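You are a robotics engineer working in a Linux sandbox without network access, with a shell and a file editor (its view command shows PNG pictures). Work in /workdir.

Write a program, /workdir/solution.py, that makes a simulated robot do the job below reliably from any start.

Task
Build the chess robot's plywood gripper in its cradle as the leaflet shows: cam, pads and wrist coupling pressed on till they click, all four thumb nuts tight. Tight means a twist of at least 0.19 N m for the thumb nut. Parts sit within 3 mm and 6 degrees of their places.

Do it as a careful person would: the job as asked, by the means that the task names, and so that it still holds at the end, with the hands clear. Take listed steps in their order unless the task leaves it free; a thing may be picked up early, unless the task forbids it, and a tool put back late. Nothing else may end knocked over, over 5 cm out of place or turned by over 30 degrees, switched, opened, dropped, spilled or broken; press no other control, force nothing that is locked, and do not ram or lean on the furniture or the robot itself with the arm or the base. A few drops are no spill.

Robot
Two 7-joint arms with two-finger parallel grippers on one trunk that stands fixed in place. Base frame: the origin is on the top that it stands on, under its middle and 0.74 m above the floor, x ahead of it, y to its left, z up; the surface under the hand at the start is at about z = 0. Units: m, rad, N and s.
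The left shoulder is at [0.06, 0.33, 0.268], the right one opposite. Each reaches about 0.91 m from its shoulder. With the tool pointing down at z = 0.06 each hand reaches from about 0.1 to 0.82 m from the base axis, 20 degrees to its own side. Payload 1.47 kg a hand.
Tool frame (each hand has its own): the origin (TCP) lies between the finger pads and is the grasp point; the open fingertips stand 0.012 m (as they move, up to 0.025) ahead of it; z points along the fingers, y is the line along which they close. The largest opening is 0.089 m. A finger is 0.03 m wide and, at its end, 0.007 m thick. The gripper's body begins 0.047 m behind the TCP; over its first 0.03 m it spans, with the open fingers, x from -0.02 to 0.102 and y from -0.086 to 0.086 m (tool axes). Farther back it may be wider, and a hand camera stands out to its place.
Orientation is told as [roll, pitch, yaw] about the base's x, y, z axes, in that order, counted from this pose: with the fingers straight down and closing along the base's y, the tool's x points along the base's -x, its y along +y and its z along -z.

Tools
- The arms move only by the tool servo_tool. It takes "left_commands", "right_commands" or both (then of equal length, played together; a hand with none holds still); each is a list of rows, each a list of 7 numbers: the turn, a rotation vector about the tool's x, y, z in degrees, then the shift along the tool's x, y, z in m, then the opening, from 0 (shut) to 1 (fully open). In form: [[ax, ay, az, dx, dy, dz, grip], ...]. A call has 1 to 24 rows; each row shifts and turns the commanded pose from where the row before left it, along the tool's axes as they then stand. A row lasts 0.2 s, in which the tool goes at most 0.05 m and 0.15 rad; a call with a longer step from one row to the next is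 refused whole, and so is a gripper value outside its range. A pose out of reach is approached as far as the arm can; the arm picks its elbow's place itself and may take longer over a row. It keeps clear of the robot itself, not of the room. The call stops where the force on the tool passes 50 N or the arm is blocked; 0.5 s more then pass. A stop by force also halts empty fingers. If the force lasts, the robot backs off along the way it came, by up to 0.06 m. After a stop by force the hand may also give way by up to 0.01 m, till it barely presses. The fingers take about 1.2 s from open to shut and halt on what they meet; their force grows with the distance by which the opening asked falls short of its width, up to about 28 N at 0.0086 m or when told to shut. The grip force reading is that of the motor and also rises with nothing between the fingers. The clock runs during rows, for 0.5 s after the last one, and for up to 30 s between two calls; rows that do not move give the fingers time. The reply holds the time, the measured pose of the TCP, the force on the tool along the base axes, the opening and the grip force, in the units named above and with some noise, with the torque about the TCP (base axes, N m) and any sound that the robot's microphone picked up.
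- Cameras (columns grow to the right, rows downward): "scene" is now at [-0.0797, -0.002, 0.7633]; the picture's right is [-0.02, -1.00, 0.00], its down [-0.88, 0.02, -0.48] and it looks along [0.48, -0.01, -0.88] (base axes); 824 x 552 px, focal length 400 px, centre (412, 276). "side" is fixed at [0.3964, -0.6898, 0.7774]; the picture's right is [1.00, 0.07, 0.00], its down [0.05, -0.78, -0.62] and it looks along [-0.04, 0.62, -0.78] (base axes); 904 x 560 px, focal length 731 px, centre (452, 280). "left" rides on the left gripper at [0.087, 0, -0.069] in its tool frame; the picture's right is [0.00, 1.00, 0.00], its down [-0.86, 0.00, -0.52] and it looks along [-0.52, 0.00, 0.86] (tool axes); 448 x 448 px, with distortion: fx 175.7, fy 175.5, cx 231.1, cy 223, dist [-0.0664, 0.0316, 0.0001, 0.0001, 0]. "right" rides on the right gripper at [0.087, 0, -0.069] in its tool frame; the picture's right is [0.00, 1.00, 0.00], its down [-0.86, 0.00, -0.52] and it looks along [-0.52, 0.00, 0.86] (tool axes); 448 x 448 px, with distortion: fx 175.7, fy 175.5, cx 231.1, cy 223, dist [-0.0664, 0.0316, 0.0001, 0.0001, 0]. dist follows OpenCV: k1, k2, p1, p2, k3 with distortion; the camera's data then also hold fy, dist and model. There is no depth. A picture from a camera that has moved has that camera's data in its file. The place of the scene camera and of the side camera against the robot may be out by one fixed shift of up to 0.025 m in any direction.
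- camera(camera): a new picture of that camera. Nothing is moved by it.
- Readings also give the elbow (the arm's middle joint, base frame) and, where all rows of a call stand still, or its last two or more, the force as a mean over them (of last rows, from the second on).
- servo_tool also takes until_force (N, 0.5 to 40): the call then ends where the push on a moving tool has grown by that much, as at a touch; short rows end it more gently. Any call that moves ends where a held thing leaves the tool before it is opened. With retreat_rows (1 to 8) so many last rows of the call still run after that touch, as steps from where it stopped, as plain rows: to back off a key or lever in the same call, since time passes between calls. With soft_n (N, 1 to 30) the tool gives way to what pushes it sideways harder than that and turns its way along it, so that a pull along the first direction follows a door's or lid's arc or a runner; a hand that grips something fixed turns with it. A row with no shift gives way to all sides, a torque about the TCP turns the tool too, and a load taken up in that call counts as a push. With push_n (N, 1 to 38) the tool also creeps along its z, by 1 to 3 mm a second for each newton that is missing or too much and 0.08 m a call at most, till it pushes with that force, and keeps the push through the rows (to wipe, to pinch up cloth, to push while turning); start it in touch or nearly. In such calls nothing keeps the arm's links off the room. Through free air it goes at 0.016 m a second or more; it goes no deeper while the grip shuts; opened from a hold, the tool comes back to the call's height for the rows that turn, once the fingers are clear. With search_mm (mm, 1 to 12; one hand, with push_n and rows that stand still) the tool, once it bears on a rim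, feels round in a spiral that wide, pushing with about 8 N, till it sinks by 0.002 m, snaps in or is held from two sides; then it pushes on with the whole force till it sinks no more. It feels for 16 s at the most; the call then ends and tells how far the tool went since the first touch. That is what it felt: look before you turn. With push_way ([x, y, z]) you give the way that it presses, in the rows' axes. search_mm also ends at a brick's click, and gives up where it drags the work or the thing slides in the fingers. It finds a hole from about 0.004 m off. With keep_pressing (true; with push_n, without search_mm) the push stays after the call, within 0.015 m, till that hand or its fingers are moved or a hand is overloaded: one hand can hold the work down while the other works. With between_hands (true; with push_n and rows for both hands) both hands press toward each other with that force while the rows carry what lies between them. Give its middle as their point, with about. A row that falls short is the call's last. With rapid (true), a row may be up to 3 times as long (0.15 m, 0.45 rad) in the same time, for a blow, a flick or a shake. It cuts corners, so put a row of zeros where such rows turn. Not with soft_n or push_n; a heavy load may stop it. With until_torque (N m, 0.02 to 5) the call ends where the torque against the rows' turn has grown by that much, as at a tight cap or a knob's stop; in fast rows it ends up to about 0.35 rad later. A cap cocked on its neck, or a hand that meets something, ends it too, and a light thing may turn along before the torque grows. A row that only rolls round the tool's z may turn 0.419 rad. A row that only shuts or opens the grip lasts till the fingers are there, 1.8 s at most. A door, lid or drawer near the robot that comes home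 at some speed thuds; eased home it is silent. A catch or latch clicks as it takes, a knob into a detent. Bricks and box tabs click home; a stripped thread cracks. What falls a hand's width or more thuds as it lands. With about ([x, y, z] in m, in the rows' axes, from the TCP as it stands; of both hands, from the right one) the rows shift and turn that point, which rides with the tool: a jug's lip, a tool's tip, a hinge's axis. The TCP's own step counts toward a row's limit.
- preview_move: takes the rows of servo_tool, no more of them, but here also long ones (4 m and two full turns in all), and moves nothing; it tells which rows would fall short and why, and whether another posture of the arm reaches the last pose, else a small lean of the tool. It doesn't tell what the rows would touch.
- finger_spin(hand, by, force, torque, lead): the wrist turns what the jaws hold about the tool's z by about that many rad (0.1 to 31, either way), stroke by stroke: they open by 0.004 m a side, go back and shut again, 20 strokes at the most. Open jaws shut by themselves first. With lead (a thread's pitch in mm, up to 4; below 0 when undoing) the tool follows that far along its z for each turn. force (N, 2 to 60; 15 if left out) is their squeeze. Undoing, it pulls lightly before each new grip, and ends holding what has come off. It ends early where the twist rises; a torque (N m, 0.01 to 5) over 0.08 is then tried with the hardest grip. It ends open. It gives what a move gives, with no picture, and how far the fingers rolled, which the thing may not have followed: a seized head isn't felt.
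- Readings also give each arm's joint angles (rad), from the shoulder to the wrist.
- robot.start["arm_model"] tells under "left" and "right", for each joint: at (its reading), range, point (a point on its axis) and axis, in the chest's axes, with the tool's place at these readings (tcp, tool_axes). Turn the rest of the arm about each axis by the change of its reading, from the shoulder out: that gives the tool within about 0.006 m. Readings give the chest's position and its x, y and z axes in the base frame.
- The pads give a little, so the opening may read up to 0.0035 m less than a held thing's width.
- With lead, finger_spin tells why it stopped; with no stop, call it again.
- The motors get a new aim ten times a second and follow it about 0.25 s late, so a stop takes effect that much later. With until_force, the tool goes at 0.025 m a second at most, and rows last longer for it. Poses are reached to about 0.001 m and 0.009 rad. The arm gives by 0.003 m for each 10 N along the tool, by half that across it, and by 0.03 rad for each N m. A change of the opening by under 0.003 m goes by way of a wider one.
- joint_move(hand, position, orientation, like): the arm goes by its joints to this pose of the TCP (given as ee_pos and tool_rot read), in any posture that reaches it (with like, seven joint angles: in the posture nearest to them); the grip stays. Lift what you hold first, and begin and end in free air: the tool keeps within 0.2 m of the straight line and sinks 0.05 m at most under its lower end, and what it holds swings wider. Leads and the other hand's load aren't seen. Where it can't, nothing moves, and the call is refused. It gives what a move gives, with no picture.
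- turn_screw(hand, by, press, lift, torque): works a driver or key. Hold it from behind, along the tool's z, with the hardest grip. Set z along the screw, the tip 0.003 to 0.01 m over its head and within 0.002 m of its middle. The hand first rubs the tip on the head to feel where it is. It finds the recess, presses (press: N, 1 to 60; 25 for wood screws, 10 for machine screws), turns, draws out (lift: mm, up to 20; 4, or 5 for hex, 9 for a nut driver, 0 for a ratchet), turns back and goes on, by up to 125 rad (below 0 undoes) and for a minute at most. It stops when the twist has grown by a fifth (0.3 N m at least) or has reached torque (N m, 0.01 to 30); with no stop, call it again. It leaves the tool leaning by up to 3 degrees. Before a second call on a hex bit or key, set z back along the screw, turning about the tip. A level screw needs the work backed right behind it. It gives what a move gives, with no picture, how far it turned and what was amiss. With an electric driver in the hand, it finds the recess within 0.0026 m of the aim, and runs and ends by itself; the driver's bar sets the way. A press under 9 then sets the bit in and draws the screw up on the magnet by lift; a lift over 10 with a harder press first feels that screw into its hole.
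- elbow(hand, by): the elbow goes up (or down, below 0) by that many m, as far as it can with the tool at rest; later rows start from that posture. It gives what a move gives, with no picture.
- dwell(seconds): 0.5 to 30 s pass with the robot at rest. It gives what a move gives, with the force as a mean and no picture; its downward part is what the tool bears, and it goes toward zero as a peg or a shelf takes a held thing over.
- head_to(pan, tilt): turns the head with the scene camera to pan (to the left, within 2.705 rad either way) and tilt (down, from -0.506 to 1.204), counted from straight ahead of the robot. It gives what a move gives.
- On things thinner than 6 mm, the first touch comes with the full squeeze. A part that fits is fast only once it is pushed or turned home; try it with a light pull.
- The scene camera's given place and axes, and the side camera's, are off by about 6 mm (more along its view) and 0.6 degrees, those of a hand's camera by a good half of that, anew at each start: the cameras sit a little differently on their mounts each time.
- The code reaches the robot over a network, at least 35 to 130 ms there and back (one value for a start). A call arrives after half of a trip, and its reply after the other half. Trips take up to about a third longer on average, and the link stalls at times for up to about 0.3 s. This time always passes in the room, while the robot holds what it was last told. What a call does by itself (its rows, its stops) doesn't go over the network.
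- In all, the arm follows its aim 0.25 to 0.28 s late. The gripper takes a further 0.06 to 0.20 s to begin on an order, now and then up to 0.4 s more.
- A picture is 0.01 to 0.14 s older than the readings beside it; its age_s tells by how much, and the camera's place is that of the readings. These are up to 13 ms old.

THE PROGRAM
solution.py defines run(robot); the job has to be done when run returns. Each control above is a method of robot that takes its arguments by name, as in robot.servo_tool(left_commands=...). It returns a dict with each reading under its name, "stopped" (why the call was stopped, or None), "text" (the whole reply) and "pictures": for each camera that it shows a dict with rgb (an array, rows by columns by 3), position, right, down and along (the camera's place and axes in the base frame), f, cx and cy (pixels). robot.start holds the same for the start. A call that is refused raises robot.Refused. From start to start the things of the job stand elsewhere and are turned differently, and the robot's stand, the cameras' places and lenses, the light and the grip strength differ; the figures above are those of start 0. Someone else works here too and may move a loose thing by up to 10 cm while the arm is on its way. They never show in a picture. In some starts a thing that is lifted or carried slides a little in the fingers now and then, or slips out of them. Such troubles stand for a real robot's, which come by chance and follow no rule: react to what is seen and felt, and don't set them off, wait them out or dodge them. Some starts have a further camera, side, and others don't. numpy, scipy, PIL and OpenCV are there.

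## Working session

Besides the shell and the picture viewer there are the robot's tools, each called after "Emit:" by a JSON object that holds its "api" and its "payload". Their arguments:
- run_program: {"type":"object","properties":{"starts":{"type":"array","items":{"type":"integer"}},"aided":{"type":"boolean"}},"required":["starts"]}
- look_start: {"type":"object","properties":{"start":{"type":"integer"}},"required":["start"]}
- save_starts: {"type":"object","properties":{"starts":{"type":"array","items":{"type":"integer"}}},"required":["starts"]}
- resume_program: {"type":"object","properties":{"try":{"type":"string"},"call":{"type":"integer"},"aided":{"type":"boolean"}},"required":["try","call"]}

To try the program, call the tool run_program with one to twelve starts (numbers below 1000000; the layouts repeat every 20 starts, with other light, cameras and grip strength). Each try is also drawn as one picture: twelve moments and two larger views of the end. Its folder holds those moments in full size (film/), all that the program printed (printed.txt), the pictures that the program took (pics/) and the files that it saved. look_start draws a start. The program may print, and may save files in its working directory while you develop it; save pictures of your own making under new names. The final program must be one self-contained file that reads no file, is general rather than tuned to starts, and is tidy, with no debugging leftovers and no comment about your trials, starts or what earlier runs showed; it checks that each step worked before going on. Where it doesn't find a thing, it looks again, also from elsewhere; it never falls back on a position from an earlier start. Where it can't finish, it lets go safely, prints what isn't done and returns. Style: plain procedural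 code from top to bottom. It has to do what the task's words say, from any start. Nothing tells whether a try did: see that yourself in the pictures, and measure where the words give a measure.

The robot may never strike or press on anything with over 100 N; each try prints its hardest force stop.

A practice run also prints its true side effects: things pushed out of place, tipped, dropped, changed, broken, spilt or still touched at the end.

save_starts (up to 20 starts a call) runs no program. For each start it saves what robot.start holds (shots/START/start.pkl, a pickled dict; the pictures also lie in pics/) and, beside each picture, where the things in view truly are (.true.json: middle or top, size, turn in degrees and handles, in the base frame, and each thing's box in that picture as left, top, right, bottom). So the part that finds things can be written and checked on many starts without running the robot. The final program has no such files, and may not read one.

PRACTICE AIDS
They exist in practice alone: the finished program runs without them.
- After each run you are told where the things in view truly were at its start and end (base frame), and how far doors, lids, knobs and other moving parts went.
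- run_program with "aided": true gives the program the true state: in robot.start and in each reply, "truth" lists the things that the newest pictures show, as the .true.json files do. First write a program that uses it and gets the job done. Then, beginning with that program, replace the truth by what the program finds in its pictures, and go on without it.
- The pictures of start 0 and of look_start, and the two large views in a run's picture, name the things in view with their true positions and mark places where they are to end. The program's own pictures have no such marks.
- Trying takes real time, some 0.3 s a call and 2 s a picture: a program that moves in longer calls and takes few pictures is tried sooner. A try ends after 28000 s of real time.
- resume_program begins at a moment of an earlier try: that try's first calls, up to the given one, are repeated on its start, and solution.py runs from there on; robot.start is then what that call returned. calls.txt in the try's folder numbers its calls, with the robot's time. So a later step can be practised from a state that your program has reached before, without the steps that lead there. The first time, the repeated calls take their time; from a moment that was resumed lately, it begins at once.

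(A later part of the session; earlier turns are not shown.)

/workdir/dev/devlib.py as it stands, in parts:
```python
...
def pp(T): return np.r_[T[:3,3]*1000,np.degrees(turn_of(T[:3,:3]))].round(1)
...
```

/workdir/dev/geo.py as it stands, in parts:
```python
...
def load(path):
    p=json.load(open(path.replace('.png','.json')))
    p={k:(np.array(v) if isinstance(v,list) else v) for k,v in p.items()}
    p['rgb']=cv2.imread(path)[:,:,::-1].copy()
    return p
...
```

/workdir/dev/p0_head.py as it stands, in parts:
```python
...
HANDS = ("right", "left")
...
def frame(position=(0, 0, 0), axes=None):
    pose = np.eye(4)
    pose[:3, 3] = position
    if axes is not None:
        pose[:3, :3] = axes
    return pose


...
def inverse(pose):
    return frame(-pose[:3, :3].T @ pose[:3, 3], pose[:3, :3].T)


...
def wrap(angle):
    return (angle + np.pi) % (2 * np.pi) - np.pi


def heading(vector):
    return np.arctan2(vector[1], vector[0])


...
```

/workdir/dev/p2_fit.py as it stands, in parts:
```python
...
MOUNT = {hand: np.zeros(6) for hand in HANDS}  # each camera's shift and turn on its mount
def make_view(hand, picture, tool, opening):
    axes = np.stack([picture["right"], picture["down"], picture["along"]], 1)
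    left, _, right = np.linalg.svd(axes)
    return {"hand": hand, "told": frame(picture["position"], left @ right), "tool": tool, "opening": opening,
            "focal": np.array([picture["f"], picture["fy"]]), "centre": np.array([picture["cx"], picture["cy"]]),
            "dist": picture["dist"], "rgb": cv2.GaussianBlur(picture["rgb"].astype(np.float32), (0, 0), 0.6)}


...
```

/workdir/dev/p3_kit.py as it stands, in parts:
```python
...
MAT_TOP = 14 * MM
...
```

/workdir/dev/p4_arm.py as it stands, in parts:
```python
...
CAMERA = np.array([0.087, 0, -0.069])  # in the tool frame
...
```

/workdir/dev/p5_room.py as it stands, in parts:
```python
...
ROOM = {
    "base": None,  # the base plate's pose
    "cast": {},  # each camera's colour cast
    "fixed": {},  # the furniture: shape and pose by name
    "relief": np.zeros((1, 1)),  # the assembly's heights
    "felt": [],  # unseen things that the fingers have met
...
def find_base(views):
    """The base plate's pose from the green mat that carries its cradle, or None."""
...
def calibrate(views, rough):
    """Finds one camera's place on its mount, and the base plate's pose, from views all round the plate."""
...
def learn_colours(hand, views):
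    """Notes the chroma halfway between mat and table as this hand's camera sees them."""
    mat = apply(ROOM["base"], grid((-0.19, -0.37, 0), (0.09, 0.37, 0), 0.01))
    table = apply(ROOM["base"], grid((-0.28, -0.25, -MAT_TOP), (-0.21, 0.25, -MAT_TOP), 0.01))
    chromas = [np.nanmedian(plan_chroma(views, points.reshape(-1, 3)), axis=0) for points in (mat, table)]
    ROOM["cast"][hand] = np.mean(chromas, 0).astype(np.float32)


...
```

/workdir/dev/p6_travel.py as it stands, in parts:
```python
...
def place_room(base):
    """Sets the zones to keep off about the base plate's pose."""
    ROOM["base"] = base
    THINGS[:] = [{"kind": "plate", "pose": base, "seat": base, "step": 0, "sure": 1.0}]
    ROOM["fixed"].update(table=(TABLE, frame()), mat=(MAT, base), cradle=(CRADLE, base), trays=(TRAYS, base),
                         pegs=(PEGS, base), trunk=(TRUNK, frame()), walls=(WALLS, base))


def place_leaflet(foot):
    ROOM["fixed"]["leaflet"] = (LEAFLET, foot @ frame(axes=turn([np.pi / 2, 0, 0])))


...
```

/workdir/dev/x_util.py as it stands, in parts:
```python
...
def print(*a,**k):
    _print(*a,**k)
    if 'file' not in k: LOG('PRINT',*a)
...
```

Emit:
{"api": "run_program", "payload": {"starts": [200,201,202,203,204,205,206,207,208,209,210,211], "aided": false}}

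```text
start 200: the program ran to its end; ended at 1712 s after 1049 calls; force stops 0; side effects: none; picture: runs/036_start200/film.png
truly, at the start (base frame, m): servo motor middle [0.177, 0.181, 0.017], turned -5.0 degrees; pivot bush middle [0.325, 0.248, 0.033], turned 126.0 degrees; plywood finger middle [0.289, 0.14, 0.026], turned 160.0 degrees; collar middle [0.253, -0.046, 0.019], turned -85.0 degrees; pivot bush middle [0.455, 0.165, 0.033], turned -146.0 degrees; plywood finger middle [0.243, 0.318, 0.026], turned -174.0 degrees; collar middle [0.379, 0.325, 0.019], turned 1.0 degrees; spacer middle [0.516, -0.103, 0.039], turned 42.0 degrees; spacer middle [0.196, -0.26, 0.006], turned -96.0 degrees; spacer middle [0.334, -0.295, 0.039], turned 91.0 degrees; spacer middle [0.204, -0.084, 0.025], turned -119.0 degrees; cover plate middle [0.416, -0.181, 0.026], turned -179.0 degrees; oval cam middle [0.39, 0.254, 0.02], turned -80.0 degrees; grip pad middle [0.448, 0.072, 0.021], turned -114.0 degrees; grip pad middle [0.321, -0.117, 0.021], turned 136.0 degrees; thumb nut middle [0.474, -0.379, 0.021], turned -131.0 degrees
truly, at the end (base frame, m): servo motor middle [0.451, -0.024, 0.04], turned -91.0 degrees; pivot bush middle [0.401, -0.048, 0.042], turned 126.0 degrees; plywood finger middle [0.376, 0.002, 0.061], turned -89.0 degrees; collar middle [0.401, -0.048, 0.066], turned -44.0 degrees; pivot bush middle [0.401, 0.001, 0.042], turned -172.0 degrees; plywood finger middle [0.376, -0.049, 0.061], turned -91.0 degrees; collar middle [0.401, 0.0, 0.066], turned -44.0 degrees; spacer middle [0.376, 0.021, 0.047], turned 11.0 degrees; spacer middle [0.375, -0.068, 0.047], turned 172.0 degrees; spacer middle [0.466, 0.022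, 0.047], turned -29.0 degrees; spacer middle [0.466, -0.068, 0.047], turned 6.0 degrees; cover plate middle [0.421, -0.024, 0.083], turned -90.0 degrees; oval cam middle [0.441, -0.024, 0.056], turned -92.0 degrees; grip pad middle [0.303, -0.047, 0.068], turned -48.0 degrees; grip pad middle [0.303, -0.001, 0.068], turned 149.0 degrees; thumb nut middle [0.376, 0.022, 0.084], turned 149.0 degrees
The servo is on.
Trying again, as the fingers missed the cam.
The cam is on, with a click.
The bush is on.
The bush is on.
The left finger is on.
Trying again, as the right finger has slipped out.
The right finger is on.
The collar is on.
The collar is on.
The pad is on, with a click.
The pad is on, with a click.
The spacer is on.
The spacer is on.
The spacer is on.
The spacer is on.
The cover is on.
The nut is on.
The nut took four pulls of 0.24 N m or more.
The nut is on.
The nut took four pulls of 0.26 N m or more.
The nut is on.
The nut took four pulls of 0.23 N m or more.
The nut is on.
The nut took four pulls of 0.26 N m or more.
The coupling is on, with a click.
The gripper is built.

start 201: the program ran to its end; ended at 2244 s after 1366 calls; force stops 0; side effects: none; picture: runs/036_start201/film.png
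truly, at the start (base frame, m): servo motor middle [0.182, 0.216, 0.01], turned -108.0 degrees; pivot bush middle [0.513, 0.171, 0.033], turned 39.0 degrees; plywood finger middle [0.386, 0.173, 0.026], turned -90.0 degrees; collar middle [0.485, 0.38, 0.005], turned 78.0 degrees; pivot bush middle [0.36, 0.262, 0.033], turned 145.0 degrees; plywood finger middle [0.233, 0.055, 0.026], turned 89.0 degrees; collar middle [0.479, 0.115, 0.019], turned -44.0 degrees; spacer middle [0.169, -0.234, 0.025], turned 66.0 degrees; spacer middle [0.5, -0.011, 0.039], turned -166.0 degrees; spacer middle [0.248, -0.049, 0.039], turned -85.0 degrees; spacer middle [0.255, -0.09, 0.039], turned -38.0 degrees; cover plate middle [0.451, -0.344, 0.026], turned 165.0 degrees; oval cam middle [0.545, 0.264, 0.006], turned 28.0 degrees; grip pad middle [0.441, 0.312, 0.021], turned -142.0 degrees; grip pad middle [0.343, 0.396, 0.007], turned -162.0 degrees; thumb nut middle [0.51, 0.066, 0.021], turned -108.0 degrees
truly, at the end (base frame, m): servo motor middle [0.451, -0.024, 0.04], turned -90.0 degrees; pivot bush middle [0.401, 0.0, 0.042], turned 22.0 degrees; plywood finger middle [0.376, 0.002, 0.061], turned -91.0 degrees; collar middle [0.401, 0.0, 0.066], turned 157.0 degrees; pivot bush middle [0.401, -0.048, 0.042], turned 173.0 degrees; plywood finger middle [0.376, -0.05, 0.061], turned -91.0 degrees; collar middle [0.401, -0.048, 0.066], turned -28.0 degrees; spacer middle [0.376, 0.021, 0.047], turned 173.0 degrees; spacer middle [0.466, 0.021, 0.047], turned 83.0 degrees; spacer middle [0.466, -0.07, 0.047], turned 36.0 degrees; spacer middle [0.376, -0.069, 0.047], turned -21.0 degrees; cover plate middle [0.421, -0.024, 0.083], turned -90.0 degrees; oval cam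 middle [0.441, -0.024, 0.056], turned 89.0 degrees; grip pad middle [0.303, 0.002, 0.068], turned -176.0 degrees; grip pad middle [0.303, -0.047, 0.068], turned -173.0 degrees; thumb nut middle [0.466, -0.069, 0.084], turned -70.0 degrees
Trying again, as the servo is not where it was seen.
The servo is on.
The cam is on, with a click.
The bush is on.
The bush is on.
The left finger is on.
The right finger is on.
The collar is on.
The collar is on.
The pad is on, with a click.
The pad is on, with a click.
The spacer is on.
The spacer is on.
The spacer is on.
The spacer is on.
The cover is on.
The nut is on.
The nut took four pulls of 0.25 N m or more.
The nut is on.
The nut took four pulls of 0.26 N m or more.
The nut is on.
The nut took four pulls of 0.27 N m or more.
The nut is on.
The nut took four pulls of 0.27 N m or more.
The coupling is on, with a click.
The gripper is built.

start 202: the program ran to its end; ended at 3042 s after 1824 calls; force stops 0; side effects: none; picture: runs/036_start202/film.png
truly, at the start (base frame, m): servo motor middle [0.485, 0.387, 0.017], turned -55.0 degrees; pivot bush middle [0.501, 0.291, 0.033], turned 51.0 degrees; plywood finger middle [0.21, 0.164, 0.024], turned -92.0 degrees; collar middle [0.182, -0.009, 0.005], turned -41.0 degrees; pivot bush middle [0.31, 0.369, 0.019], turned 152.0 degrees; plywood finger middle [0.386, 0.1, 0.026], turned -90.0 degrees; collar middle [0.207, 0.068, 0.009], turned -91.0 degrees; spacer middle [0.292, -0.371, 0.039], turned -54.0 degrees; spacer middle [0.268, 0.085, 0.039], turned -36.0 degrees; spacer middle [0.343, -0.426, 0.024], turned -7.0 degrees; spacer middle [0.183, -0.252, 0.025], turned -145.0 degrees; cover plate middle [0.439, -0.199, 0.026], turned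 -90.0 degrees; oval cam middle [0.21, 0.325, 0.013], turned -3.0 degrees; grip pad middle [0.191, 0.256, 0.007], turned -34.0 degrees; grip pad middle [0.232, -0.053, 0.021], turned 110.0 degrees; thumb nut middle [0.187, -0.362, 0.007], turned -155.0 degrees
truly, at the end (base frame, m): servo motor middle [0.451, -0.024, 0.04], turned -91.0 degrees; pivot bush middle [0.401, 0.0, 0.042], turned 21.0 degrees; plywood finger middle [0.376, 0.002, 0.061], turned -91.0 degrees; collar middle [0.401, 0.0, 0.066], turned -42.0 degrees; pivot bush middle [0.4, -0.047, 0.042], turned 171.0 degrees; plywood finger middle [0.375, -0.048, 0.061], turned -91.0 degrees; collar middle [0.4, -0.047, 0.066], turned 20.0 degrees; spacer middle [0.465, -0.069, 0.047], turned -58.0 degrees; spacer middle [0.466, 0.021, 0.047], turned -81.0 degrees; spacer middle [0.375, -0.068, 0.047], turned -174.0 degrees; spacer middle [0.377, 0.022, 0.047], turned 3.0 degrees; cover plate middle [0.421, -0.023, 0.083], turned -91.0 degrees; oval cam middle [0.441, -0.024, 0.056], turned -92.0 degrees; grip pad middle [0.303, 0.002, 0.068], turned 156.0 degrees; grip pad middle [0.302, -0.046, 0.068], turned 110.0 degrees; thumb nut middle [0.375, -0.068, 0.084], turned -54.0 degrees
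The servo is on.
The cam is on, with a click.
The bush is on.
The bush is on.
The left finger is on.
The right finger is on.
The collar is on.
The collar is on.
The pad is on, with a click.
The pad is on, with a click.
The spacer is on.
The spacer is on.
The spacer is on.
The spacer is on.
The cover is on.
The nut is on.
The nut took four pulls of 0.22 N m or more.
Trying again, as the left hand does not get there.
Trying again, as the left hand does not get there.
The nut is on.
The nut took four pulls of 0.22 N m or more.
The nut is on.
The nut took four pulls of 0.26 N m or more.
The nut is on.
The nut took four pulls of 0.22 N m or more.
The coupling is on, with a click.
The gripper is built.

start 203: the program ran to its end; ended at 2135 s after 1298 calls; force stops 0; side effects: none; picture: runs/036_start203/film.png
truly, at the start (base frame, m): servo motor middle [0.243, 0.297, 0.031], turned -54.0 degrees; pivot bush middle [0.232, 0.224, 0.033], turned -107.0 degrees; plywood finger middle [0.168, 0.112, 0.012], turned -172.0 degrees; collar middle [0.53, 0.197, 0.009], turned 64.0 degrees; pivot bush middle [0.494, 0.339, 0.033], turned 146.0 degrees; plywood finger middle [0.396, 0.144, 0.026], turned -78.0 degrees; collar middle [0.275, 0.185, 0.019], turned 46.0 degrees; spacer middle [0.412, -0.368, 0.039], turned -7.0 degrees; spacer middle [0.365, -0.396, 0.039], turned -120.0 degrees; spacer middle [0.197, -0.406, 0.006], turned 93.0 degrees; spacer middle [0.266, -0.014, 0.039], turned -39.0 degrees; cover plate middle [0.404, -0.194, 0.026], turned 69.0 degrees; oval cam middle [0.292, 0.383, 0.006], turned 123.0 degrees; grip pad middle [0.395, 0.208, 0.021], turned -117.0 degrees; grip pad middle [0.258, -0.207, 0.021], turned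 -45.0 degrees; thumb nut middle [0.386, -0.307, 0.021], turned -35.0 degrees
truly, at the end (base frame, m): servo motor middle [0.451, -0.024, 0.04], turned -91.0 degrees; pivot bush middle [0.401, 0.0, 0.042], turned -128.0 degrees; plywood finger middle [0.376, 0.002, 0.061], turned -90.0 degrees; collar middle [0.401, -0.048, 0.066], turned -42.0 degrees; pivot bush middle [0.401, -0.048, 0.042], turned 129.0 degrees; plywood finger middle [0.376, -0.049, 0.061], turned -91.0 degrees; collar middle [0.401, 0.0, 0.066], turned 90.0 degrees; spacer middle [0.466, 0.02, 0.047], turned -64.0 degrees; spacer middle [0.465, -0.069, 0.047], turned 8.0 degrees; spacer middle [0.375, -0.068, 0.047], turned -143.0 degrees; spacer middle [0.376, 0.021, 0.047], turned -54.0 degrees; cover plate middle [0.421, -0.025, 0.083], turned 89.0 degrees; oval cam middle [0.441, -0.024, 0.056], turned 88.0 degrees; grip pad middle [0.303, 0.001, 0.068], turned -114.0 degrees; grip pad middle [0.303, -0.046, 0.068], turned -76.0 degrees; thumb nut middle [0.465, -0.069, 0.084], turned 7.0 degrees
The servo is on.
The cam is on, with a click.
Trying again, as the fingers missed the bush.
The bush is on.
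The bush is on.
The left finger is on.
The right finger is on.
The collar is on.
The collar is on.
The pad is on, with a click.
The pad is on, with a click.
The spacer is on.
The spacer is on.
The spacer is on.
The spacer is on.
The cover is on.
The nut is on.
The nut took four pulls of 0.24 N m or more.
The nut is on.
The nut took four pulls of 0.22 N m or more.
The nut is on.
The nut took four pulls of 0.23 N m or more.
The nut is on.
The nut took four pulls of 0.27 N m or more.
The coupling is on, with a click.
The gripper is built.

start 204: the program ran to its end; ended at 1914 s after 1152 calls; force stops 0; side effects: none; picture: runs/036_start204/film.png
truly, at the start (base frame, m): servo motor middle [0.553, 0.302, 0.017], turned -79.0 degrees; pivot bush middle [0.433, 0.281, 0.033], turned -54.0 degrees; plywood finger middle [0.21, 0.263, 0.019], turned -172.0 degrees; collar middle [0.226, 0.108, 0.019], turned 146.0 degrees; pivot bush middle [0.549, 0.357, 0.019], turned 108.0 degrees; plywood finger middle [0.431, 0.178, 0.026], turned -60.0 degrees; collar middle [0.249, 0.012, 0.019], turned 8.0 degrees; spacer middle [0.294, -0.153, 0.039], turned 144.0 degrees; spacer middle [0.257, -0.076, 0.039], turned 13.0 degrees; spacer middle [0.167, -0.317, 0.025], turned 114.0 degrees; spacer middle [0.324, -0.383, 0.039], turned 104.0 degrees; cover plate middle [0.439, -0.199, 0.026], turned -90.0 degrees; oval cam middle [0.353, 0.281, 0.02], turned -22.0 degrees; grip pad middle [0.173, 0.069, 0.007], turned -101.0 degrees; grip pad middle [0.465, -0.111, 0.021], turned -118.0 degrees; thumb nut middle [0.187, -0.247, 0.007], turned -29.0 degrees
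truly, at the end (base frame, m): servo motor middle [0.451, -0.025, 0.04], turned -91.0 degrees; pivot bush middle [0.401, 0.0, 0.042], turned -81.0 degrees; plywood finger middle [0.376, 0.002, 0.061], turned -91.0 degrees; pivot bush middle [0.401, -0.048, 0.042], turned 126.0 degrees; plywood finger middle [0.376, -0.049, 0.061], turned -90.0 degrees; collar middle [0.401, -0.048, 0.066], turned 24.0 degrees; spacer middle [0.465, -0.069, 0.047], turned -81.0 degrees; spacer middle [0.376, 0.021, 0.047], turned -8.0 degrees; spacer middle [0.375, -0.069, 0.047], turned -21.0 degrees; spacer middle [0.466, 0.021, 0.047], turned 142.0 degrees; cover plate middle [0.42, -0.025, 0.083], turned -91.0 degrees; oval cam middle [0.441, -0.024, 0.056], turned -92.0 degrees; grip pad middle [0.303, -0.048, 0.068], turned -115.0 degrees; grip pad middle [0.303, 0.002, 0.068], turned 107.0 degrees; thumb nut middle [0.466, 0.02, 0.084], turned 133.0 degrees; thumb nut middle [0.465, -0.07, 0.084], turned 29.0 degrees
The servo is on.
The cam is on, with a click.
The bush is on.
The bush is on.
The left finger is on.
The right finger is on.
The collar is on.
The collar is on.
The pad is on, with a click.
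The pad is on, with a click.
The spacer is on.
The spacer is on.
The spacer is on.
The spacer is on.
The cover is on.
The nut is on.
The nut took four pulls of 0.25 N m or more.
Trying again, as the nut has slipped out.
The nut is on.
The nut took four pulls of 0.22 N m or more.
The nut is on.
The nut took four pulls of 0.23 N m or more.
The nut is on.
The nut took four pulls of 0.22 N m or more.
The coupling is on, with a click.
The gripper is built.

start 205: the program ran to its end; ended at 2186 s after 1345 calls; force stops 0; side effects: none; picture: runs/036_start205/film.png
truly, at the start (base frame, m): servo motor middle [0.202, 0.129, 0.024], turned 71.0 degrees; pivot bush middle [0.301, 0.307, 0.033], turned -147.0 degrees; plywood finger middle [0.367, 0.137, 0.026], turned 159.0 degrees; collar middle [0.466, 0.157, 0.019], turned -112.0 degrees; pivot bush middle [0.421, 0.272, 0.033], turned 66.0 degrees; plywood finger middle [0.201, -0.13, 0.012], turned 2.0 degrees; collar middle [0.209, -0.001, 0.009], turned -74.0 degrees; spacer middle [0.516, 0.038, 0.039], turned -34.0 degrees; spacer middle [0.509, -0.325, 0.039], turned 124.0 degrees; spacer middle [0.508, -0.383, 0.039], turned 69.0 degrees; spacer middle [0.196, -0.305, 0.006], turned 88.0 degrees; cover plate middle [0.411, -0.191, 0.026], turned 97.0 degrees; oval cam middle [0.481, 0.253, 0.02], turned -62.0 degrees; grip pad middle [0.233, 0.069, 0.021], turned -85.0 degrees; grip pad middle [0.239, 0.259, 0.021], turned 132.0 degrees; thumb nut middle [0.388, -0.297, 0.021], turned 113.0 degrees
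truly, at the end (base frame, m): servo motor middle [0.451, -0.024, 0.04], turned -90.0 degrees; pivot bush middle [0.401, 0.0, 0.042], turned -163.0 degrees; plywood finger middle [0.376, 0.002, 0.061], turned -91.0 degrees; collar middle [0.401, 0.0, 0.066], turned -128.0 degrees; pivot bush middle [0.401, -0.048, 0.042], turned 69.0 degrees; plywood finger middle [0.375, -0.049, 0.061], turned -91.0 degrees; collar middle [0.401, -0.048, 0.066], turned -21.0 degrees; spacer middle [0.376, 0.022, 0.047], turned -80.0 degrees; spacer middle [0.466, 0.021, 0.047], turned 93.0 degrees; spacer middle [0.466, -0.069, 0.047], turned -170.0 degrees; spacer middle [0.375, -0.068, 0.047], turned 157.0 degrees; cover plate middle [0.422, -0.024, 0.083], turned 179.0 degrees; oval cam middle [0.441, -0.024, 0.056], turned -91.0 degrees; grip pad middle [0.303, 0.001, 0.068], turned -103.0 degrees; grip pad middle [0.302, -0.047, 0.068], turned 83.0 degrees; thumb nut middle [0.466, -0.069, 0.084], turned 33.0 degrees
The servo is on.
The cam is on, with a click.
The bush is on.
The bush is on.
The left finger is on.
Trying again, as the fingers met something on their way down.
The right finger is on.
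The collar is on.
The collar is on.
The pad is on, with a click.
The pad is on, with a click.
The spacer is on.
The spacer is on.
The spacer is on.
The spacer is on.
The cover is on.
The nut is on.
The nut took four pulls of 0.24 N m or more.
The nut is on.
The nut took four pulls of 0.27 N m or more.
The nut is on.
The nut took four pulls of 0.26 N m or more.
The nut is on.
The nut is on.
The nut took four pulls of 0.27 N m or more.
The coupling is on, with a click.
The gripper is built.

start 206: the program ran to its end; ended at 2586 s after 1644 calls; force stops 0; side effects: none; picture: runs/036_start206/film.png
truly, at the start (base frame, m): servo motor middle [0.484, 0.34, 0.017], turned -169.0 degrees; pivot bush middle [0.253, 0.13, 0.033], turned -136.0 degrees; plywood finger middle [0.264, 0.19, 0.026], turned -98.0 degrees; collar middle [0.54, 0.311, 0.005], turned -174.0 degrees; pivot bush middle [0.277, 0.275, 0.033], turned 66.0 degrees; plywood finger middle [0.555, 0.224, 0.021], turned 120.0 degrees; collar middle [0.237, 0.257, 0.019], turned 46.0 degrees; spacer middle [0.545, -0.379, 0.025], turned 76.0 degrees; spacer middle [0.314, -0.193, 0.039], turned 103.0 degrees; spacer middle [0.186, -0.013, 0.025], turned 127.0 degrees; spacer middle [0.275, -0.16, 0.039], turned 166.0 degrees; cover plate middle [0.439, -0.249, 0.026], turned -90.0 degrees; oval cam middle [0.385, 0.206, 0.02], turned -132.0 degrees; grip pad middle [0.171, -0.07, 0.007], turned 104.0 degrees; grip pad middle [0.284, -0.023, 0.021], turned 66.0 degrees; thumb nut middle [0.498, -0.363, 0.021], turned -138.0 degrees
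truly, at the end (base frame, m): servo motor middle [0.451, -0.075, 0.04], turned -90.0 degrees; pivot bush middle [0.4, -0.099, 0.042], turned -122.0 degrees; plywood finger middle [0.375, -0.049, 0.061], turned -91.0 degrees; collar middle [0.4, -0.051, 0.066], turned 23.0 degrees; pivot bush middle [0.4, -0.051, 0.042], turned 47.0 degrees; plywood finger middle [0.375, -0.1, 0.061], turned -91.0 degrees; collar middle [0.4, -0.099, 0.066], turned 103.0 degrees; spacer middle [0.465, -0.121, 0.047], turned -158.0 degrees; spacer middle [0.376, -0.03, 0.047], turned 95.0 degrees; spacer middle [0.466, -0.031, 0.047], turned 94.0 degrees; spacer middle [0.375, -0.12, 0.047], turned 173.0 degrees; cover plate middle [0.421, -0.075, 0.083], turned 0.0 degrees; oval cam middle [0.441, -0.075, 0.056], turned -91.0 degrees; grip pad middle [0.302, -0.05, 0.068], turned 103.0 degrees; grip pad middle [0.302, -0.097, 0.068], turned -94.0 degrees; thumb nut middle [0.375, -0.12, 0.084], turned 154.0 degrees
Trying again, as the left arm was stopped on its way.
Trying again, as the servo does not come up.
Trying again, as the servo does not come up.
Trying again, as the servo does not come up.
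Trying again, as the servo does not come up.
Trying again, as the servo does not come up.
Trying again, as the servo does not come up.
The servo is on.
The cam is on, with a click.
The bush is on.
The bush is on.
The left finger is on.
The right finger is on.
The collar is on.
Trying again, as no collar is to be found.
The collar is on.
The pad is on, with a click.
The pad is on, with a click.
The spacer is on.
The spacer is on.
The spacer is on.
The spacer is on.
The cover is on.
The nut is on.
The nut took four pulls of 0.24 N m or more.
The nut is on.
The nut took four pulls of 0.28 N m or more.
The nut is on.
The nut took four pulls of 0.22 N m or more.
The nut is on.
The nut took four pulls of 0.27 N m or more.
The coupling is on, with a click.
The gripper is built.

start 207: the program ran to its end; ended at 1808 s after 1059 calls; force stops 0; side effects: none; picture: runs/036_start207/film.png
truly, at the start (base frame, m): servo motor middle [0.542, 0.232, 0.017], turned 19.0 degrees; pivot bush middle [0.291, 0.349, 0.033], turned -74.0 degrees; plywood finger middle [0.407, 0.183, 0.026], turned -101.0 degrees; collar middle [0.469, 0.324, 0.019], turned -109.0 degrees; pivot bush middle [0.446, 0.254, 0.033], turned -69.0 degrees; plywood finger middle [0.386, 0.1, 0.026], turned -90.0 degrees; collar middle [0.472, 0.398, 0.005], turned 39.0 degrees; spacer middle [0.376, -0.419, 0.025], turned 28.0 degrees; spacer middle [0.187, -0.126, 0.025], turned -99.0 degrees; spacer middle [0.171, -0.233, 0.025], turned 36.0 degrees; spacer middle [0.282, -0.043, 0.039], turned -166.0 degrees; cover plate middle [0.445, -0.224, 0.026], turned -170.0 degrees; oval cam middle [0.222, 0.295, 0.02], turned 125.0 degrees; grip pad middle [0.19, 0.231, 0.007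], turned 113.0 degrees; grip pad middle [0.34, -0.095, 0.021], turned -93.0 degrees; thumb nut middle [0.333, -0.175, 0.021], turned 71.0 degrees
truly, at the end (base frame, m): servo motor middle [0.451, -0.025, 0.04], turned -91.0 degrees; pivot bush middle [0.4, -0.048, 0.042], turned -99.0 degrees; plywood finger middle [0.377, 0.002, 0.061], turned -91.0 degrees; collar middle [0.401, 0.0, 0.066], turned -109.0 degrees; pivot bush middle [0.402, 0.0, 0.042], turned -84.0 degrees; plywood finger middle [0.375, -0.049, 0.061], turned -90.0 degrees; collar middle [0.4, -0.047, 0.066], turned 69.0 degrees; spacer middle [0.375, -0.068, 0.048], turned 38.0 degrees; spacer middle [0.467, 0.021, 0.047], turned -130.0 degrees; spacer middle [0.377, 0.022, 0.048], turned 134.0 degrees; spacer middle [0.465, -0.069, 0.048], turned -23.0 degrees; cover plate middle [0.421, -0.024, 0.083], turned -91.0 degrees; oval cam middle [0.441, -0.025, 0.056], turned -90.0 degrees; grip pad middle [0.302, -0.047, 0.068], turned 101.0 degrees; grip pad middle [0.304, 0.001, 0.068], turned -12.0 degrees; thumb nut middle [0.333, -0.175, 0.021], turned 71.0 degrees
The servo is on.
The cam is on, with a click.
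The bush is on.
Trying again, as the bush has slipped out.
The bush is on.
The left finger is on.
The right finger is on.
The collar is on.
The collar is on.
Trying again, as the pad does not click this way up.
The pad is on, with a click.
The pad is on, with a click.
The spacer is on.
The spacer is on.
The spacer is on.
The spacer is on.
The cover is on.
The nut is on.
The nut took four pulls of 0.24 N m or more.
Trying again, as the fingers met something on their way down.
Trying again, as no grip on the nut has room.
Trying again, as the fingers met something on their way down.
Trying again, as no grip on the nut has room.
Trying again, as the fingers met something on their way down.
Trying again, as no grip on the nut has room.
Trying again, as the fingers met something on their way down.
Trying again, as no grip on the nut has room.
Trying again, as the fingers met something on their way down.
Stopped, as the nut could not be fitted.  Not done: nut, nut, nut, coupling.

start 208: the program ran to its end; ended at 1906 s after 1083 calls; force stops 0; side effects: none; picture: runs/036_start208/film.png
truly, at the start (base frame, m): servo motor middle [0.505, 0.397, 0.017], turned -57.0 degrees; pivot bush middle [0.359, 0.407, 0.019], turned 155.0 degrees; plywood finger middle [0.263, 0.207, 0.026], turned -61.0 degrees; collar middle [0.46, 0.119, 0.019], turned -18.0 degrees; pivot bush middle [0.422, 0.345, 0.033], turned 42.0 degrees; plywood finger middle [0.165, -0.1, 0.012], turned -5.0 degrees; collar middle [0.235, 0.327, 0.019], turned 134.0 degrees; spacer middle [0.233, -0.041, 0.039], turned -25.0 degrees; spacer middle [0.397, -0.359, 0.039], turned -150.0 degrees; spacer middle [0.26, -0.35, 0.039], turned 82.0 degrees; spacer middle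 [0.312, -0.106, 0.039], turned -103.0 degrees; cover plate middle [0.439, -0.199, 0.026], turned -90.0 degrees; oval cam middle [0.343, 0.09, 0.02], turned 153.0 degrees; grip pad middle [0.517, 0.264, 0.021], turned -137.0 degrees; grip pad middle [0.21, 0.097, 0.008], turned -70.0 degrees; thumb nut middle [0.315, -0.157, 0.021], turned 59.0 degrees
truly, at the end (base frame, m): servo motor middle [0.451, -0.024, 0.04], turned -91.0 degrees; plywood finger middle [0.376, 0.002, 0.061], turned -89.0 degrees; collar middle [0.401, 0.001, 0.066], turned -32.0 degrees; pivot bush middle [0.401, 0.001, 0.042], turned 51.0 degrees; plywood finger middle [0.376, -0.049, 0.061], turned -91.0 degrees; spacer middle [0.466, 0.02, 0.047], turned -144.0 degrees; spacer middle [0.465, -0.07, 0.047], turned -20.0 degrees; spacer middle [0.375, -0.068, 0.047], turned 124.0 degrees; spacer middle [0.377, 0.022, 0.047], turned -159.0 degrees; cover plate middle [0.421, -0.023, 0.083], turned -91.0 degrees; oval cam middle [0.441, -0.024, 0.056], turned 96.0 degrees; grip pad middle [0.303, 0.0, 0.068], turned -170.0 degrees; grip pad middle [0.303, -0.046, 0.068], turned -55.0 degrees; thumb nut middle [0.376, 0.022, 0.084], turned -11.0 degrees; thumb nut middle [0.466, 0.021, 0.084], turned -121.0 degrees; thumb nut middle [0.465, -0.069, 0.084], turned 54.0 degrees
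The servo is on.
The cam is on, with a click.
The bush is on.
The bush is on.
The left finger is on.
The right finger is on.
The collar is on.
The collar is on.
The pad is on, with a click.
The pad is on, with a click.
The spacer is on.
The spacer is on.
The spacer is on.
Trying again, as the spacer has slipped out.
The spacer is on.
The cover is on.
The nut is on.
The nut took four pulls of 0.31 N m or more.
The nut is on.
The nut took four pulls of 0.24 N m or more.
The nut is on.
The nut took four pulls of 0.26 N m or more.
The nut is on.
The nut took four pulls of 0.34 N m or more.
The coupling is on, with a click.
The gripper is built, but its fingers may not be straight.

start 209: the program ran to its end; ended at 2032 s after 1230 calls; force stops 0; side effects: none; picture: runs/036_start209/film.png
truly, at the start (base frame, m): servo motor middle [0.252, 0.246, 0.031], turned 160.0 degrees; pivot bush middle [0.383, 0.248, 0.033], turned 28.0 degrees; plywood finger middle [0.386, 0.172, 0.026], turned -90.0 degrees; collar middle [0.333, 0.258, 0.019], turned 158.0 degrees; pivot bush middle [0.42, 0.382, 0.019], turned 12.0 degrees; plywood finger middle [0.386, 0.1, 0.026], turned -90.0 degrees; collar middle [0.266, 0.389, 0.005], turned -57.0 degrees; spacer middle [0.33, -0.302, 0.039], turned -70.0 degrees; spacer middle [0.242, -0.4, 0.039], turned -88.0 degrees; spacer middle [0.504, -0.106, 0.039], turned 114.0 degrees; spacer middle [0.27, -0.403, 0.02], turned 4.0 degrees; cover plate middle [0.445, -0.221, 0.026], turned 81.0 degrees; oval cam middle [0.216, 0.297, 0.018], turned -103.0 degrees; grip pad middle [0.498, 0.272, 0.021], turned -84.0 degrees; grip pad middle [0.359, 0.337, 0.021], turned -157.0 degrees; thumb nut middle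 [0.273, -0.239, 0.021], turned -23.0 degrees
truly, at the end (base frame, m): servo motor middle [0.451, -0.023, 0.04], turned -90.0 degrees; pivot bush middle [0.402, 0.0, 0.042], turned 9.0 degrees; plywood finger middle [0.377, 0.002, 0.061], turned -91.0 degrees; collar middle [0.402, 0.0, 0.066], turned 83.0 degrees; pivot bush middle [0.401, -0.048, 0.042], turned 38.0 degrees; plywood finger middle [0.376, -0.05, 0.061], turned -91.0 degrees; spacer middle [0.466, 0.021, 0.047], turned -111.0 degrees; spacer middle [0.467, -0.069, 0.047], turned 175.0 degrees; spacer middle [0.376, 0.021, 0.047], turned 84.0 degrees; spacer middle [0.376, -0.069, 0.047], turned -8.0 degrees; cover plate middle [0.422, -0.023, 0.083], turned 90.0 degrees; oval cam middle [0.441, -0.023, 0.056], turned -89.0 degrees; grip pad middle [0.304, 0.001, 0.068], turned -118.0 degrees; grip pad middle [0.303, -0.047, 0.068], turned -173.0 degrees; thumb nut middle [0.376, -0.069, 0.084], turned -17.0 degrees; thumb nut middle [0.466, -0.069, 0.084], turned 141.0 degrees
The servo is on.
The cam is on, with a click.
The bush is on.
The bush is on.
The left finger is on.
The right finger is on.
The collar is on.
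The collar is on.
The pad is on, with a click.
The pad is on, with a click.
The spacer is on.
The spacer is on.
The spacer is on.
The spacer is on.
The cover is on.
The nut is on.
The nut took four pulls of 0.22 N m or more.
The nut is on.
The nut took four pulls of 0.22 N m or more.
Trying again, as the nut is not where it was seen.
The nut is on.
The nut took four pulls of 0.30 N m or more.
The nut is on.
The nut took four pulls of 0.29 N m or more.
The coupling is on, with a click.
The gripper is built.

start 210: the program ran to its end; ended at 2348 s after 1426 calls; force stops 0; side effects: none; picture: runs/036_start210/film.png
truly, at the start (base frame, m): servo motor middle [0.172, 0.007, 0.017], turned -178.0 degrees; pivot bush middle [0.315, 0.119, 0.033], turned 96.0 degrees; plywood finger middle [0.238, 0.293, 0.026], turned -51.0 degrees; collar middle [0.34, 0.288, 0.019], turned -19.0 degrees; pivot bush middle [0.191, 0.145, 0.009], turned -94.0 degrees; plywood finger middle [0.253, -0.01, 0.026], turned 160.0 degrees; collar middle [0.445, 0.39, 0.005], turned 20.0 degrees; spacer middle [0.29, -0.234, 0.039], turned -30.0 degrees; spacer middle [0.209, -0.255, 0.025], turned -179.0 degrees; spacer middle [0.398, -0.102, 0.039], turned 91.0 degrees; spacer middle [0.196, -0.208, 0.006], turned 97.0 degrees; cover plate middle [0.432, -0.205, 0.026], turned -166.0 degrees; oval cam middle [0.357, 0.408, 0.006], turned -53.0 degrees; grip pad middle [0.21, 0.115, 0.007], turned -35.0 degrees; grip pad middle [0.5, 0.339, 0.021], turned 158.0 degrees; thumb nut middle [0.203, -0.167, 0.007], turned -153.0 degrees
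truly, at the end (base frame, m): servo motor middle [0.451, -0.024, 0.04], turned -91.0 degrees; pivot bush middle [0.402, 0.0, 0.042], turned 81.0 degrees; plywood finger middle [0.377, 0.002, 0.061], turned -91.0 degrees; collar middle [0.401, -0.048, 0.066], turned -23.0 degrees; pivot bush middle [0.401, -0.048, 0.042], turned -130.0 degrees; plywood finger middle [0.375, -0.048, 0.061], turned -91.0 degrees; collar middle [0.402, 0.0, 0.066], turned -26.0 degrees; spacer middle [0.465, -0.07, 0.047], turned 22.0 degrees; spacer middle [0.377, 0.022, 0.047], turned -165.0 degrees; spacer middle [0.467, 0.02, 0.047], turned -99.0 degrees; spacer middle [0.375, -0.068, 0.047], turned -55.0 degrees; cover plate middle [0.42, -0.023, 0.083], turned 179.0 degrees; oval cam middle [0.441, -0.024, 0.056], turned -89.0 degrees; grip pad middle [0.302, -0.045, 0.068], turned 58.0 degrees; grip pad middle [0.304, 0.002, 0.068], turned 129.0 degrees; thumb nut middle [0.467, 0.02, 0.084], turned -141.0 degrees
The servo is on.
Trying again, as the cam is not where it was seen.
The cam is on, with a click.
The bush is on.
The bush is on.
The left finger is on.
The right finger is on.
The collar is on.
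The collar is on.
The pad is on, with a click.
The pad is on, with a click.
The spacer is on.
The spacer is on.
The spacer is on.
The spacer is on.
Trying again, as the cover has slipped out.
The cover is on.
Trying again, as the left hand does not get there.
Trying again, as the right hand does not get there.
The nut is on.
The nut took four pulls of 0.24 N m or more.
The nut is on.
The nut took four pulls of 0.25 N m or more.
The nut is on.
The nut took four pulls of 0.26 N m or more.
The nut is on.
The nut took four pulls of 0.23 N m or more.
Trying again, as the coupling has slipped out.
Trying again, as the coupling has slipped out.
The coupling is on, with a click.
The gripper is built.

start 211: the program ran to its end; ended at 1682 s after 1003 calls; force stops 0; side effects: none; picture: runs/036_start211/film.png
truly, at the start (base frame, m): servo motor middle [0.203, 0.008, 0.017], turned 163.0 degrees; pivot bush middle [0.389, 0.351, 0.033], turned -64.0 degrees; plywood finger middle [0.386, 0.173, 0.026], turned -90.0 degrees; collar middle [0.446, 0.238, 0.019], turned -128.0 degrees; pivot bush middle [0.343, 0.291, 0.033], turned -11.0 degrees; plywood finger middle [0.386, 0.1, 0.026], turned -90.0 degrees; collar middle [0.179, 0.066, 0.005], turned 78.0 degrees; spacer middle [0.326, -0.068, 0.039], turned 119.0 degrees; spacer middle [0.228, -0.255, 0.039], turned 36.0 degrees; spacer middle [0.224, -0.181, 0.039], turned -89.0 degrees; spacer middle [0.208, -0.212, 0.025], turned 162.0 degrees; cover plate middle [0.457, -0.237, 0.026], turned -87.0 degrees; oval cam middle [0.512, 0.027, 0.02], turned 2.0 degrees; grip pad middle [0.461, 0.395, 0.007], turned 60.0 degrees; grip pad middle [0.264, -0.013, 0.021], turned -50.0 degrees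; thumb nut middle [0.453, -0.38, 0.021], turned 67.0 degrees
truly, at the end (base frame, m): servo motor middle [0.451, -0.023, 0.04], turned -90.0 degrees; pivot bush middle [0.4, -0.047, 0.042], turned -53.0 degrees; plywood finger middle [0.376, 0.002, 0.061], turned -91.0 degrees; collar middle [0.401, 0.001, 0.066], turned 157.0 degrees; pivot bush middle [0.401, 0.001, 0.042], turned -38.0 degrees; plywood finger middle [0.375, -0.049, 0.061], turned -90.0 degrees; collar middle [0.401, -0.047, 0.066], turned 91.0 degrees; spacer middle [0.466, 0.021, 0.047], turned 6.0 degrees; spacer middle [0.376, -0.068, 0.047], turned 97.0 degrees; spacer middle [0.466, -0.068, 0.047], turned 31.0 degrees; spacer middle [0.376, 0.022, 0.047], turned 145.0 degrees; cover plate middle [0.42, -0.024, 0.083], turned -90.0 degrees; oval cam middle [0.441, -0.023, 0.056], turned -90.0 degrees; grip pad middle [0.303, 0.002, 0.068], turned 37.0 degrees; grip pad middle [0.302, -0.047, 0.068], turned -82.0 degrees; thumb nut middle [0.376, 0.022, 0.084], turned -16.0 degrees
Trying again, as the servo is not where it was seen.
The servo is on.
The cam is on, with a click.
The bush is on.
The bush is on.
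The left finger is on.
The right finger is on.
The collar is on.
The collar is on.
The pad is on, with a click.
The pad is on, with a click.
The spacer is on.
The spacer is on.
The spacer is on.
The spacer is on.
The cover is on.
The nut is on.
The nut took four pulls of 0.28 N m or more.
The nut is on.
The nut took four pulls of 0.29 N m or more.
The nut is on.
The nut took four pulls of 0.26 N m or more.
The nut is on.
The nut took four pulls of 0.27 N m or more.
The coupling is on, with a click.
The gripper is built.
```

View /workdir/runs/036_start207/film.png

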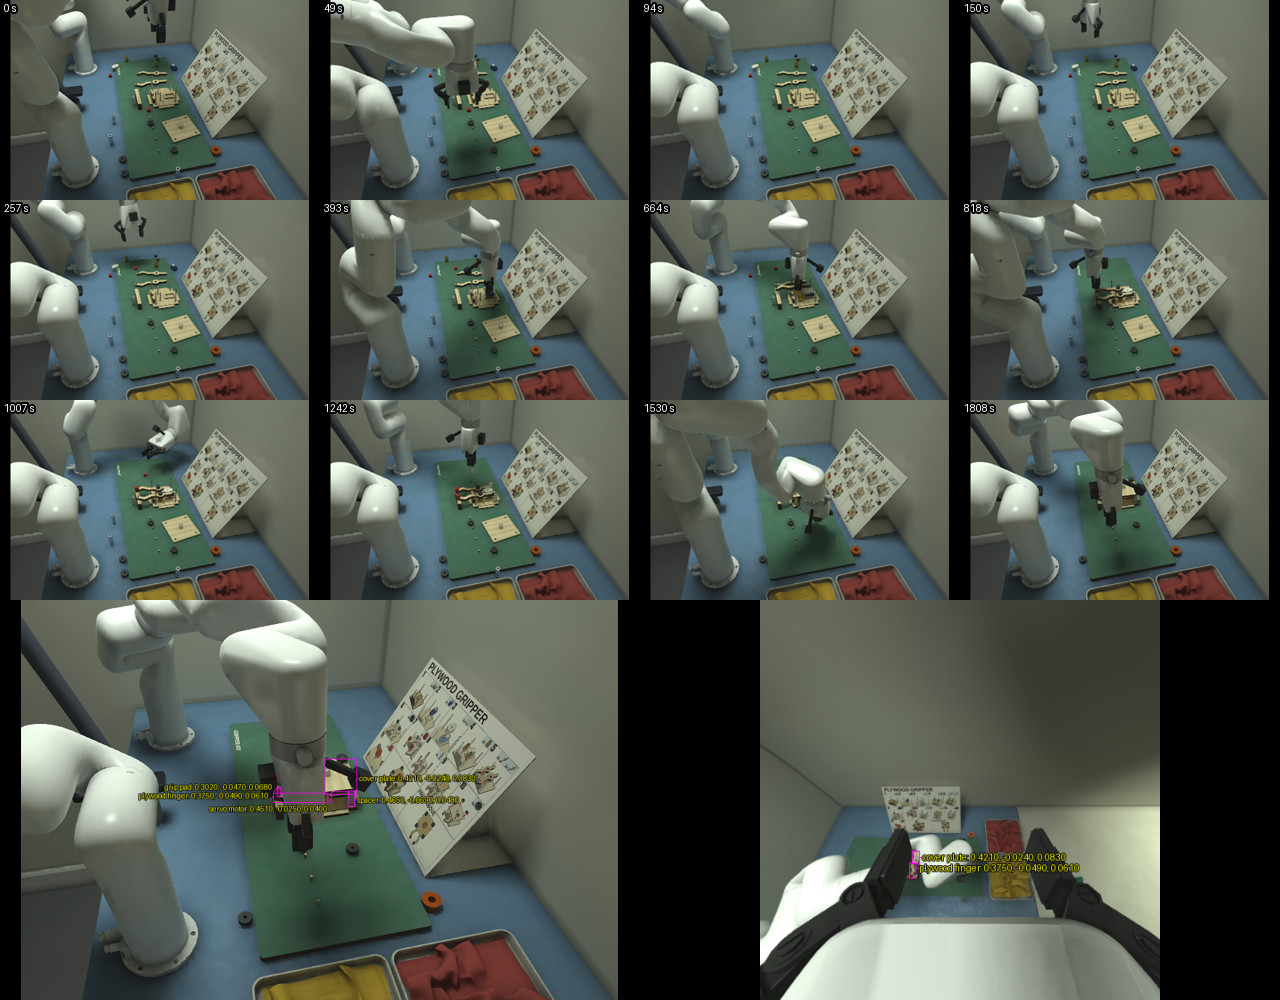

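```bash
cd /workdir
ls runs/036_start207 runs/036_start207/film; ls runs/036_start207/pics | wc -l; ls runs/036_start207/pics | tail -6; cat runs/036_start207/pics/$(ls runs/036_start207/pics | grep json | tail -1); tail -5 runs/036_start207/calls.txt
```

```text
runs/036_start207:
calls.txt
film
film.png
pics
printed.txt
solution.py

runs/036_start207/film:
00_0s.png
01_49s.png
02_94s.png
03_150s.png
04_257s.png
05_393s.png
06_664s.png
07_818s.png
08_1007s.png
09_1242s.png
10_1530s.png
11_1808s.png
326
990_left.json
990_left.png
994_left.json
994_left.png
998_left.json
998_left.png
{"position": [0.3452, -0.2229, 0.2562], "right": [0.5707, -0.8213, -0.0037], "down": [-0.6, -0.42, 0.681], "along": [-0.5607, -0.3863, -0.7324], "f": 175.7, "cx": 231.1, "cy": 223.0, "fy": 175.5, "dist": [-0.0664, 0.0316, 0.0001, 0.0001, 0], "model": "radial", "age_s": 0.041}1055 1801.6 s camera
1056 1804.0 s servo_tool
1057 1805.3 s servo_tool
1058 1806.4 s servo_tool
1059 1808.0 s servo_tool
```

```bash
cd /workdir/dev; cat > piclib.py <<'E'
exec(open('/workdir/dev/devlib.py').read())
import json
CAM_AXES=np.array([[0,1,0],[-0.856,0,-0.517],[-0.517,0,0.856]]).T
def calls(d): return {int(l.split()[0]):(float(l.split()[1]),l.split()[3]) for l in open(f'/workdir/runs/{d}/calls.txt')}
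def pics(d): return sorted((int(os.path.basename(f).split('_')[0]),os.path.basename(f)[:-5].split('_')[1]) for f in glob.glob(f'/workdir/runs/{d}/pics/*.json') if 'true' not in f and not os.path.basename(f).startswith('000'))
def PV(d,n,opening=0.089):
    f=[f for f in glob.glob(f'/workdir/runs/{d}/pics/{n:03d}_*.json')][0];p=json.load(open(f));h=f[:-5].rpartition('_')[2]
    p['rgb']=cv2.imread(f[:-4]+'png')[:,:,::-1].copy()
    v=make_view(h,p,None,opening);u,_,w=np.linalg.svd(CAM_AXES);v['tool']=v['told']@inverse(frame(CAMERA,u@w));v['raw']=p['rgb'];v['n']=n
    return v
def listing(d,t0=0,t1=1e9):
    C=calls(d)
    for n,h in pics(d):
        if t0<=C[n][0]<=t1:
            v=PV(d,n);T=v['tool'];print(n,C[n][0],h,(T[:3,3]*1000).round(1),'yaw',round(np.degrees(wrap(heading(T[:3,1])-np.pi/2))),'lean',round(np.degrees(np.arccos(-T[2,2]))))
def calib(d):
    P=pics(d);V=[PV(d,n) for n,h in P[:45]]
    rough=find_base([v for v in V[:2]]);rest=V[2:]
    for h in HANDS:
        W=[v for v in rest if v['hand']==h];close=W[:4];wide=W[4:17]
        b=calibrate(close+wide[:6:5],rough);place_room(b);learn_colours(h,wide);rough=b
    place_leaflet(ROOM['base']@frame([0.11,0,-MAT_TOP]));print('base',pp(b),{h:(MOUNT[h]*1000).round(1) for h in HANDS})
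    return V
E
cat > t82.py <<'E'
exec(open('/workdir/dev/piclib.py').read())
d='036_start207';listing(d,1500);C=calls(d)
print(' '.join('%d:%.1f%s'%(n,C[n][0],C[n][1][0]) for n in range(955,1060)))
E
OMP_NUM_THREADS=1 python t82.py
```

```text
967 1555.3 right [467.   19.  156.9] yaw -92 lean 0
982 1603.9 left [ 207.4 -321.    74.1] yaw 180 lean 0
990 1616.9 left [ 246.5 -270.4  219.5] yaw 75 lean 12
994 1623.9 left [ 217.4 -193.6  243.2] yaw 145 lean 0
998 1632.8 left [ 263.6 -279.4  206.4] yaw -145 lean 12
1011 1674.8 right [ 209.2 -375.2   75.4] yaw -180 lean 24
1028 1701.4 right [ 421.9 -205.5  124.3] yaw 0 lean 12
1032 1737.2 right [ 430.2 -216.3  125.2] yaw 75 lean 12
1036 1743.1 right [ 370.5 -161.3  140.5] yaw 145 lean 0
1040 1753.0 right [ 441.8 -197.5  125.3] yaw -145 lean 12
1044 1758.0 right [ 429.7 -195.1  126.2] yaw -70 lean 12
1058 1806.4 left [ 204.5 -318.3   75.3] yaw 180 lean 0Traceback (most recent call last):
  File "/workdir/dev/t82.py", line 2, in <module>
    d='036_start207';listing(d,1500);C=calls(d)
                     ~~~~~~~^^^^^^^^
  File "<string>", line 14, in listing
KeyError: 1066
```

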